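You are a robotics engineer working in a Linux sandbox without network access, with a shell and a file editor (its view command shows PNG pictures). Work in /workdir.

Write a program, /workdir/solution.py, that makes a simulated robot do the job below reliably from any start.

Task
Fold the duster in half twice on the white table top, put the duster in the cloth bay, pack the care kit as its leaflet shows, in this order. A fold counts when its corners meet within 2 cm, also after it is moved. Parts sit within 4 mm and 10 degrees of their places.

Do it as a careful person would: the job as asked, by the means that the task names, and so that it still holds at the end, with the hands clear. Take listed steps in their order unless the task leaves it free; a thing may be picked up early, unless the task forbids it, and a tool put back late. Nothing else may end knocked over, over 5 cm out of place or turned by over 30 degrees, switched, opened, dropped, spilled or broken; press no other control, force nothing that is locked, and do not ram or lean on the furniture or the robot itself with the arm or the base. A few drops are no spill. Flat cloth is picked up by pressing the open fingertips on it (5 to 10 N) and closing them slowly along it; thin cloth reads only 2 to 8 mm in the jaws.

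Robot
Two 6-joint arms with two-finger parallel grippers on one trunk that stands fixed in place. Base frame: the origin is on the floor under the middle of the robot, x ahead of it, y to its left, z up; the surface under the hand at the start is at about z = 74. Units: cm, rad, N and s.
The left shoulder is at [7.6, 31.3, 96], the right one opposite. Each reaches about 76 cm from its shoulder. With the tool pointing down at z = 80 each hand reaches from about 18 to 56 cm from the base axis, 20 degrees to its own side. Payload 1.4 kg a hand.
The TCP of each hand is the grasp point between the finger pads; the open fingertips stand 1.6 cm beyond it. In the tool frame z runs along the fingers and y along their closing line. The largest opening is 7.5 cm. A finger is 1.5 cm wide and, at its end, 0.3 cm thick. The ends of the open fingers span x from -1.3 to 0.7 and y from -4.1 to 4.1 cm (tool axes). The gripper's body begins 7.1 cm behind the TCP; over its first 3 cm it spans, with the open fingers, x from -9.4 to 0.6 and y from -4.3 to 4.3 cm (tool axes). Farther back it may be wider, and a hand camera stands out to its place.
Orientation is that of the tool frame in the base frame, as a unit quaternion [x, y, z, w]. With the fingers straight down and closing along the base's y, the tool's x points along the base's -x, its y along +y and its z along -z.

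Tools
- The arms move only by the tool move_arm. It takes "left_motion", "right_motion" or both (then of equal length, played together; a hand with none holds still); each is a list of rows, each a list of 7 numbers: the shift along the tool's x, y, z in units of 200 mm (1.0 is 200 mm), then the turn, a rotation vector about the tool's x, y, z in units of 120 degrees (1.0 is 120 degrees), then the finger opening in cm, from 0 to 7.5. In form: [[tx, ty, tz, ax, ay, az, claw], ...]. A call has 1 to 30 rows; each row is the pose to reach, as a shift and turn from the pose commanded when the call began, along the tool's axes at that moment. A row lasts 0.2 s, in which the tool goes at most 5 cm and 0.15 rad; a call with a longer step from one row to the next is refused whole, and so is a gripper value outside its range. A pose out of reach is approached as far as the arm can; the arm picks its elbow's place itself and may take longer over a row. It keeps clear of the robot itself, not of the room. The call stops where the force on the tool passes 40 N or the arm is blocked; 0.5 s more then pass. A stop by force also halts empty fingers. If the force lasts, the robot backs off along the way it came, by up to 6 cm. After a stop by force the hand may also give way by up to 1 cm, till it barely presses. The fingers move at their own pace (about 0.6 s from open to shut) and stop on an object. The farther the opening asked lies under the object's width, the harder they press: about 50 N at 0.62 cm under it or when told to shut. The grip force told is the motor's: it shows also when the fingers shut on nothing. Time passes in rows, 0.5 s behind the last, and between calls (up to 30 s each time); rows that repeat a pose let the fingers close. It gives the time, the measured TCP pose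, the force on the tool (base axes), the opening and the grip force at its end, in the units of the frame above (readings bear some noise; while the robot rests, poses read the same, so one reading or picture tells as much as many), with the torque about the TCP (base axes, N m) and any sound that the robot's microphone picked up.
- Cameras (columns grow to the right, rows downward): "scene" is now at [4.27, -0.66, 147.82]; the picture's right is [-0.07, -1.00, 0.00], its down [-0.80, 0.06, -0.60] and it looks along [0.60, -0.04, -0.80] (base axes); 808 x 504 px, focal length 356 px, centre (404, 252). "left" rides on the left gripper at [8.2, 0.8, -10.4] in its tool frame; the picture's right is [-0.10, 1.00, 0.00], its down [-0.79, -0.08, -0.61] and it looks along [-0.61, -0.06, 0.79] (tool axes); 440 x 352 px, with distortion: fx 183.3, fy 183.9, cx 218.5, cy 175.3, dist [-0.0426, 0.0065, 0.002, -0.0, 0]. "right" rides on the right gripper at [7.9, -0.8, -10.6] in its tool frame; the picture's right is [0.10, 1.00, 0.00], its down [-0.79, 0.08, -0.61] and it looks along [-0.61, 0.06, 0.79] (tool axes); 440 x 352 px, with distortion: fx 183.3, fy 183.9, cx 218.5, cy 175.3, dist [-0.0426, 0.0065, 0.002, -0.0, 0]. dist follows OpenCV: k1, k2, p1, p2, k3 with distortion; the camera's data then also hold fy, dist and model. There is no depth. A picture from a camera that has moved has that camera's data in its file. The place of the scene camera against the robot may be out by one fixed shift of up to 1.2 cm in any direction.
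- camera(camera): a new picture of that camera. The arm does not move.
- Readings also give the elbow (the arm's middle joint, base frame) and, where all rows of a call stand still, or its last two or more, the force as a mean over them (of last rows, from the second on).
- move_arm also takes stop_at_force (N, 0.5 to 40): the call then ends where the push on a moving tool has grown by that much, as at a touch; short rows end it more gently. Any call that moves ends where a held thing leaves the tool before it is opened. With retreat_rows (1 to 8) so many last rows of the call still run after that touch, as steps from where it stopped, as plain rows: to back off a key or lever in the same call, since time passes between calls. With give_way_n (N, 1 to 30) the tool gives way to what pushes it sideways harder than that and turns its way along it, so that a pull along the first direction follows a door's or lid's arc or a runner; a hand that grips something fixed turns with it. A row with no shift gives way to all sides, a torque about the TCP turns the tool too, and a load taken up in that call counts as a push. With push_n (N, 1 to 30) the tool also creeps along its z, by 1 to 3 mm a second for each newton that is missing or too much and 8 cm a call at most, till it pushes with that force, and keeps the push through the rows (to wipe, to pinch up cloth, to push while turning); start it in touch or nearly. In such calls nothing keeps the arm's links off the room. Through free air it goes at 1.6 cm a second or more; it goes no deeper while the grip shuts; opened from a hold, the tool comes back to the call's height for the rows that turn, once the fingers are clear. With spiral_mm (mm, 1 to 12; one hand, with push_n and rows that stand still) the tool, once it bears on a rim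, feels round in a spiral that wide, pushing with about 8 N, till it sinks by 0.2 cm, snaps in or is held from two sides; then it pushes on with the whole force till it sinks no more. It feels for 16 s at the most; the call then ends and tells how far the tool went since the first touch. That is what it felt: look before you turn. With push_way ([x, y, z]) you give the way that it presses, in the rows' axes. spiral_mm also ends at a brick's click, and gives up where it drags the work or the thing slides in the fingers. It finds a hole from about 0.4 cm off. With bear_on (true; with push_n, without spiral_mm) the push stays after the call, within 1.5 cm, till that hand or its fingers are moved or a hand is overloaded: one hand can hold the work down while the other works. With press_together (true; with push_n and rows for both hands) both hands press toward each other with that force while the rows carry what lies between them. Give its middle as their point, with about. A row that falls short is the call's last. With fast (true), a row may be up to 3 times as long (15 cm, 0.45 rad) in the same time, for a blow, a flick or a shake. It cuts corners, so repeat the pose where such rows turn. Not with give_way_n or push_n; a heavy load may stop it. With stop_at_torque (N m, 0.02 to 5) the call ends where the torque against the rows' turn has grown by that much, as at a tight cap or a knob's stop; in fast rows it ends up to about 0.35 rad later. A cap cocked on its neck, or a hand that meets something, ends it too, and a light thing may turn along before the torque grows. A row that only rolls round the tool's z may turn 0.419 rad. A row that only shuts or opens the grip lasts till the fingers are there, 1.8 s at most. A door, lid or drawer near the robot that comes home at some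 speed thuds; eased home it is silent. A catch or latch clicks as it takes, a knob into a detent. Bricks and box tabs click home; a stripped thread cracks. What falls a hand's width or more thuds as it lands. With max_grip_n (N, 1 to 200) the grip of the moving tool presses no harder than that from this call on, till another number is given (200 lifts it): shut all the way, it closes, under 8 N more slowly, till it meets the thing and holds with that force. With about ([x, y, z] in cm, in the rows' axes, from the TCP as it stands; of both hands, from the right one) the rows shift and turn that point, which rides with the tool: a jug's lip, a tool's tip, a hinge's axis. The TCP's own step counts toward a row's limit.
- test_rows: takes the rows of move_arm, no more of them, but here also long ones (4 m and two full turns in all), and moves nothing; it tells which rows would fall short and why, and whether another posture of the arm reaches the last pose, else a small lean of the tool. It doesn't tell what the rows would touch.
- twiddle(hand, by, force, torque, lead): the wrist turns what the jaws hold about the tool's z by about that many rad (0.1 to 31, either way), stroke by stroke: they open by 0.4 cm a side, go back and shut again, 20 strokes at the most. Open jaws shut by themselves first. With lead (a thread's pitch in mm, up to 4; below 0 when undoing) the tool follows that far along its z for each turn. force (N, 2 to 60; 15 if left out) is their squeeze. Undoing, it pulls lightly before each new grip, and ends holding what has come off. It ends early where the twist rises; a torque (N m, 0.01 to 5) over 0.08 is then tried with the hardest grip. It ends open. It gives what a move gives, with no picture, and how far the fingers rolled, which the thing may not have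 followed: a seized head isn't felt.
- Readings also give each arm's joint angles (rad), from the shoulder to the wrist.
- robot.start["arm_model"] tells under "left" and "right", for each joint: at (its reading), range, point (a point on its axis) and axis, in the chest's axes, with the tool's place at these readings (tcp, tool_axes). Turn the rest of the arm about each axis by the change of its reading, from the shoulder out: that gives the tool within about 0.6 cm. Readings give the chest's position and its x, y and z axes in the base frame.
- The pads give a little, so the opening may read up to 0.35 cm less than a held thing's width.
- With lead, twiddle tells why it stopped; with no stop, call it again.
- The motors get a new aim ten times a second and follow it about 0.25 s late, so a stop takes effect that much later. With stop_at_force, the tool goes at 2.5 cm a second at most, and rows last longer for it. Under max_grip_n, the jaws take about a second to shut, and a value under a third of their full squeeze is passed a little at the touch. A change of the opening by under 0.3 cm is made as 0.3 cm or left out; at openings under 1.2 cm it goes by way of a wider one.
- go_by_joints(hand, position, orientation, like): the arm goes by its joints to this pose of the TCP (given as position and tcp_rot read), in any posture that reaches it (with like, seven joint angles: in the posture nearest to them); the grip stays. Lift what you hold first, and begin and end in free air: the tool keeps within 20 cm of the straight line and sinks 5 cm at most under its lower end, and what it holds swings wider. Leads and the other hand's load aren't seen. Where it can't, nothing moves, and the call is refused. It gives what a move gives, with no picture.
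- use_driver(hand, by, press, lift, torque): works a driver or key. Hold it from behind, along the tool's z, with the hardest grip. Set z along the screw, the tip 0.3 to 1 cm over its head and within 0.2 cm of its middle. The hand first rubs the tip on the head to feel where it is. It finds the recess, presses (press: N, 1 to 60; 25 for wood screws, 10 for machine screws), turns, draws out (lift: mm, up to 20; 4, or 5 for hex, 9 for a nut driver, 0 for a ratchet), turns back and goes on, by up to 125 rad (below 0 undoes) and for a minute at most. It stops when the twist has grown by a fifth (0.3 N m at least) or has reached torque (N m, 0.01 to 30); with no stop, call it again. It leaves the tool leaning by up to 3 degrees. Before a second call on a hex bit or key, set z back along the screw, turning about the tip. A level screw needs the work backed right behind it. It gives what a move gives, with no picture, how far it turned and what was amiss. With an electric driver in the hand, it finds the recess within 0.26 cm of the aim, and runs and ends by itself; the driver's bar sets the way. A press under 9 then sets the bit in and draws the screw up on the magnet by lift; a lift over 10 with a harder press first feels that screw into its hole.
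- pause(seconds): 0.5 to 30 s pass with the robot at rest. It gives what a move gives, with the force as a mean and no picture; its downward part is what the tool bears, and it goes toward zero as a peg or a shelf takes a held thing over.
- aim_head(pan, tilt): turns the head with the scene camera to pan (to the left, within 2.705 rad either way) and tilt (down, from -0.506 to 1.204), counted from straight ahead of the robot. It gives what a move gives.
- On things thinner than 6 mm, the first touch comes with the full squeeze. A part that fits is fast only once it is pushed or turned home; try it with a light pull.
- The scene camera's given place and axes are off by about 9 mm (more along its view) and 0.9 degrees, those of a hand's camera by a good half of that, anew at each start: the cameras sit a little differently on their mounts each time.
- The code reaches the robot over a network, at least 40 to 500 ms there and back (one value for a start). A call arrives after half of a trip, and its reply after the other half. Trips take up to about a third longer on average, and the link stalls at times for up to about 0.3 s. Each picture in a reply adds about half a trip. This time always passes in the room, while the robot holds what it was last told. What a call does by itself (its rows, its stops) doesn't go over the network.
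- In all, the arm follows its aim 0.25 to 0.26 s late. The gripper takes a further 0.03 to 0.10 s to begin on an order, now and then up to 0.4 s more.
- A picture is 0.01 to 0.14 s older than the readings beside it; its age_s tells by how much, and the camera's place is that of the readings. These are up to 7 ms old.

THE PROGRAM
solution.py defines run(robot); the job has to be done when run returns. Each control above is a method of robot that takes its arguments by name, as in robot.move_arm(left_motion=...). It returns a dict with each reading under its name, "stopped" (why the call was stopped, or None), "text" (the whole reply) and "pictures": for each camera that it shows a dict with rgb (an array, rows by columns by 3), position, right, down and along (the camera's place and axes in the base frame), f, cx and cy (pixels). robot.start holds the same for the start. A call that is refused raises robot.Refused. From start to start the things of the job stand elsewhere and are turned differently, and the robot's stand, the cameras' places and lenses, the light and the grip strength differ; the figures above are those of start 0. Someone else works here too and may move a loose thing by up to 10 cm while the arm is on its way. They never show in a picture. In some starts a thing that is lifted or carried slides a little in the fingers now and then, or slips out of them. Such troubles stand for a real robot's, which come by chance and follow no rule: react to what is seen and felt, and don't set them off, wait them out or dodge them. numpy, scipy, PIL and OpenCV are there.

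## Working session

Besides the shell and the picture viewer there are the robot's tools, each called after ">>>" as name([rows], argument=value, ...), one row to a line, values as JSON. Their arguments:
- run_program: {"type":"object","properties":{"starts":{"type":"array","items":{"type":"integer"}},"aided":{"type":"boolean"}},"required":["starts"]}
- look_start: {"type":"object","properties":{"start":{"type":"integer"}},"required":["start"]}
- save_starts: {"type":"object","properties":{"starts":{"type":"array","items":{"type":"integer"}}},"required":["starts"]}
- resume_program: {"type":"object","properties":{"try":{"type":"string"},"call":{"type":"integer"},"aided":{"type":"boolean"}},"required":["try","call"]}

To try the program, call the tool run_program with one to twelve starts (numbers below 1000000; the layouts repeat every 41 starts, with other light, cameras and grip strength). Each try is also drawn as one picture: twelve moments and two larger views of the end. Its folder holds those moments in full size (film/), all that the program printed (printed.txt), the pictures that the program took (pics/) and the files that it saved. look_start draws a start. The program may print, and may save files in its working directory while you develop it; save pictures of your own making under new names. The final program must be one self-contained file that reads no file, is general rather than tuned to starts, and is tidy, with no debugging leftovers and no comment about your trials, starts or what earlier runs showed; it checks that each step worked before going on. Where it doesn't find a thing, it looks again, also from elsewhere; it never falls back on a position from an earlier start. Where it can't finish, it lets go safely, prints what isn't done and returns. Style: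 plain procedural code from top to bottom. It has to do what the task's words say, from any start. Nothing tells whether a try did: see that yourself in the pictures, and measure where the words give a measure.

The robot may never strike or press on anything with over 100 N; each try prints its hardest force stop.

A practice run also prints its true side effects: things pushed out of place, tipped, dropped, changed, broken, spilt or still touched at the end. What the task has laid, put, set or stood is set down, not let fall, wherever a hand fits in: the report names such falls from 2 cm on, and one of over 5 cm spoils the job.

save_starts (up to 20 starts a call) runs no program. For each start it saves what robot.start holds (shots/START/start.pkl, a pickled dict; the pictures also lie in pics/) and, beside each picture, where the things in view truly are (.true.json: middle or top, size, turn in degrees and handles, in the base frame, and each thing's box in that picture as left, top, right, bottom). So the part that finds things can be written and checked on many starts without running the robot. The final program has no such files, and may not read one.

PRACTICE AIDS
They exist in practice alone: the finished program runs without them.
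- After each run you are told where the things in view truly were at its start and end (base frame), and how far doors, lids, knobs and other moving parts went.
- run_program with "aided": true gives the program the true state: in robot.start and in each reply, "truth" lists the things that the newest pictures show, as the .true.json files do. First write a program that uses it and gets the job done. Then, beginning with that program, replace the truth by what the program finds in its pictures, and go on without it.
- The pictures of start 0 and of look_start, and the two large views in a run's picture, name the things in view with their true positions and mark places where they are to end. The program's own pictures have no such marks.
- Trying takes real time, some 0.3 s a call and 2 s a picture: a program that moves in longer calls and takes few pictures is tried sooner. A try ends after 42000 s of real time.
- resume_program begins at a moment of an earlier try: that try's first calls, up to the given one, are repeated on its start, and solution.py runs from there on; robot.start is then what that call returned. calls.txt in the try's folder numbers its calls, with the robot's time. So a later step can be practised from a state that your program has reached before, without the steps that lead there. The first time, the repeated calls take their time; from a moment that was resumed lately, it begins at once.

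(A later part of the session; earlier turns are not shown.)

>>> run_program(starts=[0,2,3,4,5,6,8,9,11,12,14,20], aided=true)

```text
start 0: the program ran to its end; ended at 629 s after 387 calls; force stops 0; side effects: none; picture: runs/050_start0/film.png
truly, at the start (base frame, cm): duster middle [44.5, -1.4, 76.1], its own corners [[39.5, -3.5, 74.1], [48.4, -9.6, 74.1], [40.3, -5.3, 78.1], [39.2, 10.0, 74.1]], 23% lying open; white table top top [56.0, -2.0, 74.0], turned -90.0 degrees; cloth bay top [49.5, -34.5, 74.4], turned -90.0 degrees; worktop oil bottle middle [46.2, 33.6, 79.6], turned 90.0 degrees; green beeswax tin middle [58.2, 34.9, 76.3], turned -35.0 degrees; touch up pot middle [26.5, 37.8, 76.9], turned 155.0 degrees; cork block middle [39.4, 33.2, 77.7], turned 136.0 degrees; brown filler stick middle [29.1, 11.7, 77.0], turned -33.0 degrees; white filler stick middle [59.6, 14.7, 77.0], turned 73.0 degrees; black filler stick middle [40.8, 16.8, 77.0], turned -26.0 degrees; yellow filler stick middle [50.0, 24.0, 77.0], turned 122.0 degrees; care kit caddy middle [43.1, -34.5, 75.7], turned -90.0 degrees; folded shorts middle [41.0, 78.8, 76.4], turned -89.0 degrees; folded shorts middle [40.4, 78.0, 74.8], turned -91.0 degrees
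truly, at the end (base frame, cm): duster middle [49.1, 0.7, 74.4], its own corners [[41.2, 18.4, 74.2], [46.6, 9.3, 74.5], [54.6, -16.0, 76.0], [35.7, -9.3, 75.1]], 67% lying open; white table top top [56.0, -2.0, 74.0], turned -90.0 degrees; touch up pot middle [26.5, 37.8, 76.9], turned 155.0 degrees; cork block middle [39.4, 33.2, 77.7], turned 136.0 degrees; white filler stick middle [35.6, 50.3, 77.0], turned 125.0 degrees; yellow filler stick middle [27.8, 48.6, 77.0], turned 131.0 degrees; care kit leaflet middle [75.1, -28.4, 87.3], turned -81.0 degrees; care kit caddy middle [43.1, -34.5, 75.7], turned -90.0 degrees

start 2: the program ran to its end; ended at 534 s after 398 calls; force stops 0; side effects: none; picture: runs/050_start2/film.png
truly, at the start (base frame, cm): duster middle [44.5, -6.2, 76.3], its own corners [[39.2, -7.3, 74.1], [45.0, -16.7, 75.5], [38.6, -6.6, 78.0], [44.6, 5.8, 74.6]], 22% lying open; white table top top [61.0, -7.0, 74.0], turned -90.0 degrees; cloth bay top [54.5, -39.5, 74.4], turned -90.0 degrees; worktop oil bottle middle [54.6, 32.1, 79.6], turned -110.0 degrees; green beeswax tin middle [65.1, 9.5, 76.3], turned -67.0 degrees; touch up pot middle [45.0, 12.3, 76.9], turned 78.0 degrees; cork block middle [34.2, 31.3, 77.7], turned -7.0 degrees; brown filler stick middle [34.9, 21.3, 77.0], turned -69.0 degrees; white filler stick middle [70.2, 33.0, 77.0], turned -44.0 degrees; black filler stick middle [35.5, 37.4, 77.0], turned -117.0 degrees; yellow filler stick middle [71.4, 21.4, 77.0], turned -151.0 degrees; care kit caddy middle [48.1, -39.5, 75.7], turned -90.0 degrees; folded shorts middle [46.0, 73.8, 76.4], turned -89.0 degrees; folded shorts middle [45.4, 72.9, 74.8], turned -91.0 degrees
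truly, at the end (base frame, cm): duster middle [48.3, -3.6, 74.1], its own corners [[36.7, 13.1, 74.1], [32.2, -15.9, 74.1], [54.7, -19.5, 74.2], [59.2, 9.6, 74.8]], 88% lying open; white table top top [61.0, -7.0, 74.0], turned -90.0 degrees; cloth bay top [54.5, -39.5, 74.4], turned -90.0 degrees; worktop oil bottle middle [54.6, 32.1, 79.6], turned -110.0 degrees; green beeswax tin middle [44.0, 23.2, 76.3], turned -57.0 degrees; touch up pot middle [44.7, 35.1, 76.9], turned 110.0 degrees; cork block middle [34.2, 31.3, 77.7], turned -7.0 degrees; brown filler stick middle [34.9, 21.3, 77.0], turned -69.0 degrees; white filler stick middle [70.2, 33.0, 77.0], turned -44.0 degrees; black filler stick middle [35.5, 37.4, 77.0], turned -117.0 degrees; yellow filler stick middle [71.4, 21.4, 77.0], turned -151.0 degrees; care kit caddy middle [48.1, -39.5, 75.7], turned -90.0 degrees; folded shorts middle [46.0, 73.8, 76.4], turned -89.0 degrees; folded shorts middle [45.4, 72.9, 74.8], turned -91.0 degrees

start 3: the program ran to its end; ended at 593 s after 435 calls; force stops 0; side effects: none; picture: runs/050_start3/film.png
truly, at the start (base frame, cm): duster middle [41.4, -12.6, 76.3], its own corners [[35.3, -12.5, 74.1], [38.0, -22.5, 74.1], [36.0, -12.8, 78.3], [43.4, -1.0, 74.1]], 23% lying open; white table top top [51.0, -12.0, 74.0], turned -90.0 degrees; cloth bay top [44.5, -44.5, 74.4], turned -90.0 degrees; worktop oil bottle middle [43.5, 22.1, 79.6], turned 58.0 degrees; green beeswax tin middle [58.4, 14.6, 76.3], turned -46.0 degrees; touch up pot middle [21.3, 33.6, 76.9], turned 46.0 degrees; cork block middle [27.5, 25.6, 77.7], turned -114.0 degrees; brown filler stick middle [71.5, 26.5, 77.0], turned 82.0 degrees; white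 filler stick middle [46.7, 13.8, 77.0], turned -99.0 degrees; black filler stick middle [62.8, 26.2, 77.0], turned 148.0 degrees; yellow filler stick middle [29.0, 3.0, 77.0], turned -102.0 degrees; folded shorts middle [36.0, 68.8, 76.4], turned -89.0 degrees; folded shorts middle [35.4, 67.9, 74.8], turned -91.0 degrees; care kit caddy middle [38.1, -44.5, 75.7], turned -90.0 degrees
truly, at the end (base frame, cm): duster middle [46.7, -4.9, 74.2], its own corners [[33.1, -19.8, 74.6], [55.2, -19.4, 75.5], [53.2, 8.7, 75.1], [32.7, 9.2, 74.6]], 83% lying open; white table top top [51.0, -12.0, 74.0], turned -90.0 degrees; worktop oil bottle middle [34.6, 34.1, 79.6], turned 78.0 degrees; green beeswax tin middle [45.9, 26.0, 76.3], turned -35.0 degrees; cork block middle [27.5, 25.6, 77.7], turned -114.0 degrees; brown filler stick middle [71.5, 26.5, 77.0], turned 82.0 degrees; white filler stick middle [28.7, 40.1, 77.0], turned -65.0 degrees; yellow filler stick middle [36.6, 24.1, 77.0], turned -100.0 degrees; care kit leaflet middle [71.0, -40.4, 87.3], turned -97.0 degrees; care kit caddy middle [38.1, -44.5, 75.7], turned -90.0 degrees

start 4: the program ran to its end; ended at 635 s after 380 calls; force stops 0; side effects: none; picture: runs/050_start4/film.png
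truly, at the start (base frame, cm): duster middle [40.5, -19.1, 76.1], its own corners [[37.0, -22.6, 74.1], [45.7, -28.6, 74.9], [37.5, -24.2, 78.6], [35.1, -7.2, 74.1]], 21% lying open; white table top top [51.0, -17.0, 74.0], turned -90.0 degrees; cloth bay top [44.5, -49.5, 74.4], turned -90.0 degrees; worktop oil bottle middle [32.6, -2.7, 79.6], turned 57.0 degrees; green beeswax tin middle [22.9, -3.2, 76.3], turned 127.0 degrees; touch up pot middle [28.3, 30.3, 76.9], turned 30.0 degrees; cork block middle [47.9, 3.0, 77.7], turned -7.0 degrees; brown filler stick middle [61.2, 21.8, 77.0], turned 145.0 degrees; white filler stick middle [22.6, 9.9, 77.0], turned 152.0 degrees; black filler stick middle [50.2, 10.1, 77.0], turned 86.0 degrees; yellow filler stick middle [38.6, 20.3, 77.0], turned -48.0 degrees; folded shorts middle [36.0, 63.8, 76.4], turned -89.0 degrees; folded shorts middle [35.4, 62.9, 74.8], turned -91.0 degrees; care kit caddy middle [38.1, -49.5, 75.7], turned -90.0 degrees; level middle [56.5, 70.0, 75.8], turned -84.0 degrees
truly, at the end (base frame, cm): duster middle [52.4, -4.0, 74.8], its own corners [[40.3, -5.9, 74.2], [53.6, -18.8, 74.1], [39.8, -5.3, 74.1], [52.8, 9.9, 74.1]], 38% lying open; white table top top [51.0, -17.0, 74.0], turned -90.0 degrees; cloth bay top [44.5, -49.5, 74.4], turned -90.0 degrees; worktop oil bottle middle [36.7, 35.4, 79.6], turned 119.0 degrees; green beeswax tin middle [44.9, 27.4, 76.3], turned 168.0 degrees; touch up pot middle [28.3, 30.3, 76.9], turned 30.0 degrees; cork block middle [52.5, 35.6, 77.7], turned 8.0 degrees; brown filler stick middle [61.2, 21.8, 77.0], turned 145.0 degrees; white filler stick middle [29.2, 21.3, 77.0], turned 160.0 degrees; black filler stick middle [34.6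, 27.5, 77.0], turned 85.0 degrees; yellow filler stick middle [36.3, 22.9, 74.9], turned 131.0 degrees; care kit caddy middle [38.1, -49.5, 75.7], turned -90.0 degrees; folded shorts middle [36.0, 63.8, 76.4], turned -89.0 degrees; folded shorts middle [35.4, 62.9, 74.8], turned -91.0 degrees; level middle [56.5, 70.0, 75.8], turned -84.0 degrees

start 5: the program ran to its end; ended at 525 s after 384 calls; force stops 0; side effects: none; picture: runs/050_start5/film.png
truly, at the start (base frame, cm): duster middle [45.0, -14.4, 76.0], its own corners [[39.8, -17.1, 74.1], [48.6, -24.8, 74.1], [41.0, -18.5, 78.3], [42.2, -1.1, 74.1]], 21% lying open; white table top top [56.0, -12.0, 74.0], turned -90.0 degrees; cloth bay top [49.5, -44.5, 74.4], turned -90.0 degrees; worktop oil bottle middle [34.1, 28.6, 79.6], turned 174.0 degrees; green beeswax tin middle [67.2, 16.9, 76.3], turned 47.0 degrees; touch up pot middle [44.4, 13.7, 76.9], turned -108.0 degrees; cork block middle [65.6, 33.7, 77.7], turned 153.0 degrees; brown filler stick middle [40.1, 34.7, 77.0], turned 42.0 degrees; white filler stick middle [31.9, 22.8, 77.0], turned -10.0 degrees; black filler stick middle [41.8, 21.8, 77.0], turned 137.0 degrees; yellow filler stick middle [38.3, 16.8, 77.0], turned 135.0 degrees; folded shorts middle [41.0, 68.8, 76.4], turned -89.0 degrees; folded shorts middle [40.4, 67.9, 74.8], turned -91.0 degrees; care kit caddy middle [43.1, -44.5, 75.7], turned -90.0 degrees
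truly, at the end (base frame, cm): duster middle [41.8, -6.5, 74.1], its own corners [[54.6, -21.6, 75.3], [30.0, -16.6, 74.1], [28.7, 8.7, 74.1], [55.9, 6.4, 74.4]], 95% lying open; white table top top [56.0, -12.0, 74.0], turned -90.0 degrees; cloth bay top [49.5, -44.5, 74.4], turned -90.0 degrees; worktop oil bottle middle [34.1, 28.6, 79.6], turned 174.0 degrees; green beeswax tin middle [67.2, 16.9, 76.3], turned 47.0 degrees; touch up pot middle [47.5, 28.3, 76.9], turned -87.0 degrees; cork block middle [65.6, 33.7, 77.7], turned 153.0 degrees; brown filler stick middle [40.1, 34.7, 77.0], turned 42.0 degrees; white filler stick middle [31.9, 22.8, 77.0], turned -10.0 degrees; black filler stick middle [41.8, 21.8, 77.0], turned 137.0 degrees; yellow filler stick middle [29.7, 36.5, 77.0], turned -164.0 degrees; care kit caddy middle [43.1, -44.5, 75.7], turned -90.0 degrees; folded shorts middle [41.0, 68.8, 76.4], turned -89.0 degrees; folded shorts middle [40.4, 67.9, 74.8], turned -91.0 degrees; level middle [61.5, 75.0, 75.8], turned -84.0 degrees

start 6: the program ran to its end; ended at 585 s after 392 calls; force stops 0; side effects: none; picture: runs/050_start6/film.png
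truly, at the start (base frame, cm): duster middle [36.2, -2.5, 76.1], its own corners [[32.0, -5.7, 74.1], [41.3, -10.2, 74.1], [33.0, -6.4, 75.9], [27.2, 6.9, 74.1]], 21% lying open; white table top top [51.0, -2.0, 74.0], turned -90.0 degrees; cloth bay top [44.5, -34.5, 74.4], turned -90.0 degrees; worktop oil bottle middle [48.4, 45.8, 79.6], turned 71.0 degrees; green beeswax tin middle [41.7, 27.5, 76.3], turned -25.0 degrees; touch up pot middle [54.2, 21.0, 76.9], turned -137.0 degrees; cork block middle [34.0, 44.9, 77.7], turned 142.0 degrees; brown filler stick middle [37.4, 35.9, 77.0], turned 140.0 degrees; white filler stick middle [55.0, 37.2, 77.0], turned -130.0 degrees; black filler stick middle [25.4, 14.3, 77.0], turned 154.0 degrees; yellow filler stick middle [33.2, 14.3, 77.0], turned 72.0 degrees; care kit caddy middle [38.1, -34.5, 75.7], turned -90.0 degrees
truly, at the end (base frame, cm): duster middle [42.9, -0.1, 74.2], its own corners [[28.7, -14.2, 74.1], [52.4, -13.2, 74.2], [52.0, 13.3, 75.4], [31.6, 13.1, 74.1]], 86% lying open; white table top top [51.0, -2.0, 74.0], turned -90.0 degrees; green beeswax tin middle [41.7, 27.5, 76.3], turned -25.0 degrees; cork block middle [34.0, 44.9, 77.7], turned 142.0 degrees; yellow filler stick middle [30.9, 30.6, 77.0], turned 92.0 degrees; care kit leaflet middle [71.5, -31.3, 87.3], turned -85.0 degrees; care kit caddy middle [38.1, -34.5, 75.7], turned -90.0 degrees

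start 8: the program ran to its end; ended at 571 s after 380 calls; force stops 0; side effects: none; picture: runs/050_start8/film.png
truly, at the start (base frame, cm): duster middle [49.2, -6.9, 76.0], its own corners [[43.6, -7.7, 74.1], [49.0, -16.7, 74.1], [43.5, -7.3, 77.0], [49.8, 6.1, 76.7]], 24% lying open; white table top top [61.0, -12.0, 74.0], turned -90.0 degrees; cloth bay top [54.5, -44.5, 74.4], turned -90.0 degrees; worktop oil bottle middle [38.6, 16.2, 79.6], turned -123.0 degrees; green beeswax tin middle [58.3, 25.1, 76.3], turned 49.0 degrees; touch up pot middle [33.4, 23.2, 76.9], turned -145.0 degrees; cork block middle [40.4, 6.5, 77.7], turned -30.0 degrees; brown filler stick middle [63.8, 35.4, 77.0], turned 155.0 degrees; white filler stick middle [55.9, 15.3, 77.0], turned -65.0 degrees; black filler stick middle [48.6, 5.5, 77.0], turned 94.0 degrees; yellow filler stick middle [29.7, 16.7, 77.0], turned -40.0 degrees; care kit caddy middle [48.1, -44.5, 75.7], turned -90.0 degrees; folded shorts middle [46.0, 68.8, 76.4], turned -89.0 degrees; folded shorts middle [45.4, 67.9, 74.8], turned -91.0 degrees
truly, at the end (base frame, cm): duster middle [51.0, -4.6, 74.4], its own corners [[36.8, -17.8, 74.1], [58.0, -17.3, 74.2], [60.4, 5.0, 74.9], [40.2, 8.6, 74.1]], 79% lying open; white table top top [61.0, -12.0, 74.0], turned -90.0 degrees; green beeswax tin middle [58.3, 25.1, 76.3], turned 49.0 degrees; touch up pot middle [33.4, 23.2, 76.9], turned -145.0 degrees; brown filler stick middle [63.8, 35.4, 77.0], turned 155.0 degrees; black filler stick middle [44.7, 40.9, 77.0], turned 106.0 degrees; yellow filler stick middle [32.8, 40.9, 77.0], turned 21.0 degrees; care kit caddy middle [48.1, -44.5, 75.7], turned -90.0 degrees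; care kit leaflet middle [81.6, -46.5, 87.3], turned -82.0 degrees

start 9: the program ran to its end; ended at 620 s after 514 calls; force stops 0; side effects: none; picture: runs/050_start9/film.png
truly, at the start (base frame, cm): duster middle [46.4, -18.3, 76.2], its own corners [[41.6, -18.1, 74.1], [44.7, -27.9, 74.1], [39.1, -16.8, 77.1], [54.7, -7.0, 74.1]], 21% lying open; white table top top [51.0, -17.0, 74.0], turned -90.0 degrees; cloth bay top [44.5, -49.5, 74.4], turned -90.0 degrees; worktop oil bottle middle [61.0, 15.2, 79.6], turned 125.0 degrees; green beeswax tin middle [61.8, 27.5, 76.3], turned -39.0 degrees; touch up pot middle [48.6, 19.8, 76.9], turned 40.0 degrees; cork block middle [43.2, 5.3, 77.7], turned 29.0 degrees; brown filler stick middle [38.8, 16.2, 77.0], turned -14.0 degrees; white filler stick middle [54.3, 7.5, 77.0], turned 112.0 degrees; black filler stick middle [33.5, 22.1, 77.0], turned -97.0 degrees; yellow filler stick middle [37.0, -0.3, 77.0], turned 32.0 degrees; folded shorts middle [36.0, 63.8, 76.4], turned -89.0 degrees; folded shorts middle [35.4, 62.9, 74.8], turned -91.0 degrees; care kit caddy middle [38.1, -49.5, 75.7], turned -90.0 degrees; level middle [56.5, 70.0, 75.8], turned -84.0 degrees
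truly, at the end (base frame, cm): duster middle [40.1, -7.9, 74.3], its own corners [[28.8, 6.1, 74.1], [33.5, -21.2, 74.1], [49.4, -22.1, 74.3], [48.6, 6.9, 74.8]], 77% lying open; white table top top [51.0, -17.0, 74.0], turned -90.0 degrees; cloth bay top [44.5, -49.5, 74.4], turned -90.0 degrees; worktop oil bottle middle [34.2, 33.1, 79.6], turned 148.0 degrees; green beeswax tin middle [61.8, 27.5, 76.3], turned -39.0 degrees; touch up pot middle [48.6, 19.8, 76.9], turned 40.0 degrees; cork block middle [51.1, 35.4, 77.7], turned 97.0 degrees; brown filler stick middle [27.1, 27.0, 77.0], turned -50.0 degrees; white filler stick middle [27.0, 35.1, 77.0], turned -122.0 degrees; black filler stick middle [33.5, 22.1, 77.0], turned -97.0 degrees; yellow filler stick middle [43.1, 29.4, 77.0], turned 89.0 degrees; care kit caddy middle [38.1, -49.5, 75.7], turned -90.0 degrees; level middle [56.5, 70.0, 75.8], turned -84.0 degrees; folding card middle [74.4, 68.0, 87.3], turned -90.0 degrees; folded shorts middle [36.0, 63.8, 76.4], turned -89.0 degrees; folded shorts middle [35.4, 62.9, 74.8], turned -91.0 degrees

start 11: the program ran to its end; ended at 669 s after 438 calls; force stops 0; side effects: none; picture: runs/050_start11/film.png
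truly, at the start (base frame, cm): duster middle [52.4, -10.5, 76.5], its own corners [[47.9, -13.5, 74.1], [56.0, -19.0, 74.1], [47.2, -16.3, 78.2], [48.5, 1.3, 74.1]], 22% lying open; white table top top [56.0, -12.0, 74.0], turned -90.0 degrees; cloth bay top [49.5, -44.5, 74.4], turned -90.0 degrees; worktop oil bottle middle [30.3, 18.4, 79.6], turned 161.0 degrees; green beeswax tin middle [56.3, 16.6, 76.3], turned 119.0 degrees; touch up pot middle [37.6, 0.8, 76.9], turned 123.0 degrees; cork block middle [27.1, 9.8, 77.7], turned 121.0 degrees; brown filler stick middle [44.5, 14.9, 77.0], turned -80.0 degrees; white filler stick middle [51.9, 28.7, 77.0], turned 129.0 degrees; black filler stick middle [38.8, 24.9, 77.0], turned -58.0 degrees; yellow filler stick middle [68.0, 16.4, 77.0], turned -164.0 degrees; care kit caddy middle [43.1, -44.5, 75.7], turned -90.0 degrees; folded shorts middle [41.0, 68.8, 76.4], turned -89.0 degrees; folded shorts middle [40.4, 67.9, 74.8], turned -91.0 degrees
truly, at the end (base frame, cm): duster middle [46.6, -6.5, 74.2], its own corners [[35.3, -23.0, 74.1], [57.2, -17.6, 74.1], [55.5, 9.2, 75.7], [31.4, 5.6, 75.8]], 87% lying open; white table top top [56.0, -12.0, 74.0], turned -90.0 degrees; green beeswax tin middle [55.3, 38.3, 76.3], turned 143.0 degrees; touch up pot middle [30.0, 22.2, 76.9], turned 148.0 degrees; cork block middle [43.9, 38.2, 77.7], turned -167.0 degrees; brown filler stick middle [29.9, 40.3, 77.0], turned -65.0 degrees; black filler stick middle [38.8, 24.9, 77.0], turned -58.0 degrees; yellow filler stick middle [68.0, 16.4, 77.0], turned -164.0 degrees; care kit leaflet middle [75.3, -36.4, 87.3], turned -90.0 degrees; care kit caddy middle [43.1, -44.5, 75.7], turned -90.0 degrees

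start 12: the program ran to its end; ended at 632 s after 331 calls; force stops 0; side effects: none; picture: runs/050_start12/film.png
truly, at the start (base frame, cm): duster middle [42.4, -13.5, 76.0], its own corners [[37.6, -16.2, 74.3], [45.8, -22.8, 74.1], [36.9, -16.3, 74.4], [36.5, -2.3, 74.1]], 23% lying open; white table top top [51.0, -17.0, 74.0], turned -90.0 degrees; cloth bay top [44.5, -49.5, 74.4], turned -90.0 degrees; worktop oil bottle middle [61.1, 29.4, 79.6], turned -97.0 degrees; green beeswax tin middle [41.2, 16.0, 76.3], turned 34.0 degrees; touch up pot middle [28.5, 17.6, 76.9], turned 148.0 degrees; cork block middle [29.4, -2.3, 77.7], turned 172.0 degrees; brown filler stick middle [60.0, 19.8, 77.0], turned -166.0 degrees; white filler stick middle [21.5, 10.1, 77.0], turned -27.0 degrees; black filler stick middle [53.8, 19.3, 77.0], turned -145.0 degrees; yellow filler stick middle [27.7, 22.5, 77.0], turned 180.0 degrees; care kit caddy middle [38.1, -49.5, 75.7], turned -90.0 degrees; folded shorts middle [36.0, 63.8, 76.4], turned -89.0 degrees; folded shorts middle [35.4, 62.9, 74.8], turned -91.0 degrees; care kit leaflet middle [69.9, -46.5, 87.3], turned -94.0 degrees
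truly, at the end (base frame, cm): duster middle [49.4, -8.7, 75.3], its own corners [[46.8, -23.4, 74.1], [43.6, -8.2, 74.1], [53.1, -16.1, 75.1], [50.7, 1.5, 74.1]], 36% lying open; white table top top [51.0, -17.0, 74.0], turned -90.0 degrees; green beeswax tin middle [38.7, 23.7, 76.3], turned 45.0 degrees; cork block middle [48.2, 30.0, 77.7], turned -91.0 degrees; brown filler stick middle [60.0, 19.8, 77.0], turned -166.0 degrees; black filler stick middle [53.8, 19.3, 77.0], turned -145.0 degrees; yellow filler stick middle [27.7, 22.5, 77.0], turned 180.0 degrees; care kit leaflet middle [69.9, -46.5, 87.3], turned -94.0 degrees; care kit caddy middle [38.1, -49.5, 75.7], turned -90.0 degrees

start 14: the program ran to its end; ended at 559 s after 362 calls; force stops 0; side effects: none; picture: runs/050_start14/film.png
truly, at the start (base frame, cm): duster middle [35.6, 2.2, 76.0], its own corners [[30.9, 1.5, 74.1], [37.1, -7.0, 74.1], [29.6, -0.6, 76.0], [33.2, 14.6, 74.1]], 22% lying open; white table top top [51.0, -2.0, 74.0], turned -90.0 degrees; cloth bay top [44.5, -34.5, 74.4], turned -90.0 degrees; worktop oil bottle middle [31.4, 37.7, 79.6], turned 133.0 degrees; green beeswax tin middle [48.7, 27.4, 76.3], turned -168.0 degrees; touch up pot middle [45.0, 39.6, 76.9], turned 2.0 degrees; cork block middle [34.3, 27.7, 77.7], turned 118.0 degrees; brown filler stick middle [22.6, 14.2, 77.0], turned 57.0 degrees; white filler stick middle [23.5, 41.7, 77.0], turned 75.0 degrees; black filler stick middle [34.0, 18.7, 77.0], turned 141.0 degrees; yellow filler stick middle [56.1, 31.6, 77.0], turned -2.0 degrees; care kit caddy middle [38.1, -34.5, 75.7], turned -90.0 degrees
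truly, at the end (base frame, cm): duster middle [48.2, -0.7, 74.9], its own corners [[59.8, 11.5, 74.5], [54.9, -6.6, 75.6], [47.1, 6.8, 74.1], [34.3, 6.8, 74.1]], 45% lying open; white table top top [51.0, -2.0, 74.0], turned -90.0 degrees; cloth bay top [44.5, -34.5, 74.4], turned -90.0 degrees; worktop oil bottle middle [31.4, 37.7, 79.6], turned 133.0 degrees; green beeswax tin middle [48.7, 27.4, 76.3], turned -168.0 degrees; cork block middle [34.3, 27.7, 77.7], turned 118.0 degrees; brown filler stick middle [32.3, 47.2, 77.0], turned 124.0 degrees; white filler stick middle [23.5, 41.7, 77.0], turned 75.0 degrees; black filler stick middle [40.6, 46.9, 77.0], turned -152.0 degrees; yellow filler stick middle [56.1, 31.6, 77.0], turned -2.0 degrees; care kit leaflet middle [71.8, -32.3, 87.3], turned -86.0 degrees; care kit caddy middle [38.1, -34.5, 75.7], turned -90.0 degrees

start 20: the program ran to its end; ended at 518 s after 315 calls; force stops 0; side effects: none; picture: runs/050_start20/film.png
truly, at the start (base frame, cm): duster middle [54.4, 8.0, 75.7], its own corners [[49.6, 7.6, 74.1], [52.5, -3.2, 74.1], [48.2, 7.0, 77.4], [60.6, 20.1, 74.1]], 21% lying open; white table top top [61.0, 3.0, 74.0], turned -90.0 degrees; cloth bay top [54.5, -29.5, 74.4], turned -90.0 degrees; worktop oil bottle middle [39.0, 12.4, 79.6], turned -104.0 degrees; green beeswax tin middle [64.7, 41.0, 76.3], turned 85.0 degrees; touch up pot middle [39.3, 54.3, 76.9], turned -44.0 degrees; cork block middle [63.7, 49.3, 77.7], turned -102.0 degrees; brown filler stick middle [52.5, 30.5, 77.0], turned 113.0 degrees; white filler stick middle [40.4, 30.2, 77.0], turned 128.0 degrees; black filler stick middle [50.9, 41.7, 77.0], turned 24.0 degrees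; yellow filler stick middle [57.5, 37.1, 77.0], turned -99.0 degrees; care kit caddy middle [48.1, -29.5, 75.7], turned -90.0 degrees
truly, at the end (base frame, cm): duster middle [49.0, 5.7, 74.3], its own corners [[56.7, -9.3, 74.6], [34.5, -7.7, 74.1], [37.8, 21.1, 75.9], [54.8, 19.0, 74.2]], 81% lying open; white table top top [61.0, 3.0, 74.0], turned -90.0 degrees; cloth bay top [54.5, -29.5, 74.4], turned -90.0 degrees; worktop oil bottle middle [38.9, 43.1, 79.6], turned -54.0 degrees; green beeswax tin middle [64.7, 41.0, 76.3], turned 85.0 degrees; touch up pot middle [39.3, 54.3, 76.9], turned -44.0 degrees; cork block middle [63.7, 49.3, 77.7], turned -102.0 degrees; brown filler stick middle [52.5, 30.5, 77.0], turned 113.0 degrees; white filler stick middle [40.4, 30.2, 77.0], turned 128.0 degrees; black filler stick middle [50.9, 41.7, 77.0], turned 24.0 degrees; yellow filler stick middle [57.5, 37.1, 77.0], turned -99.0 degrees
```

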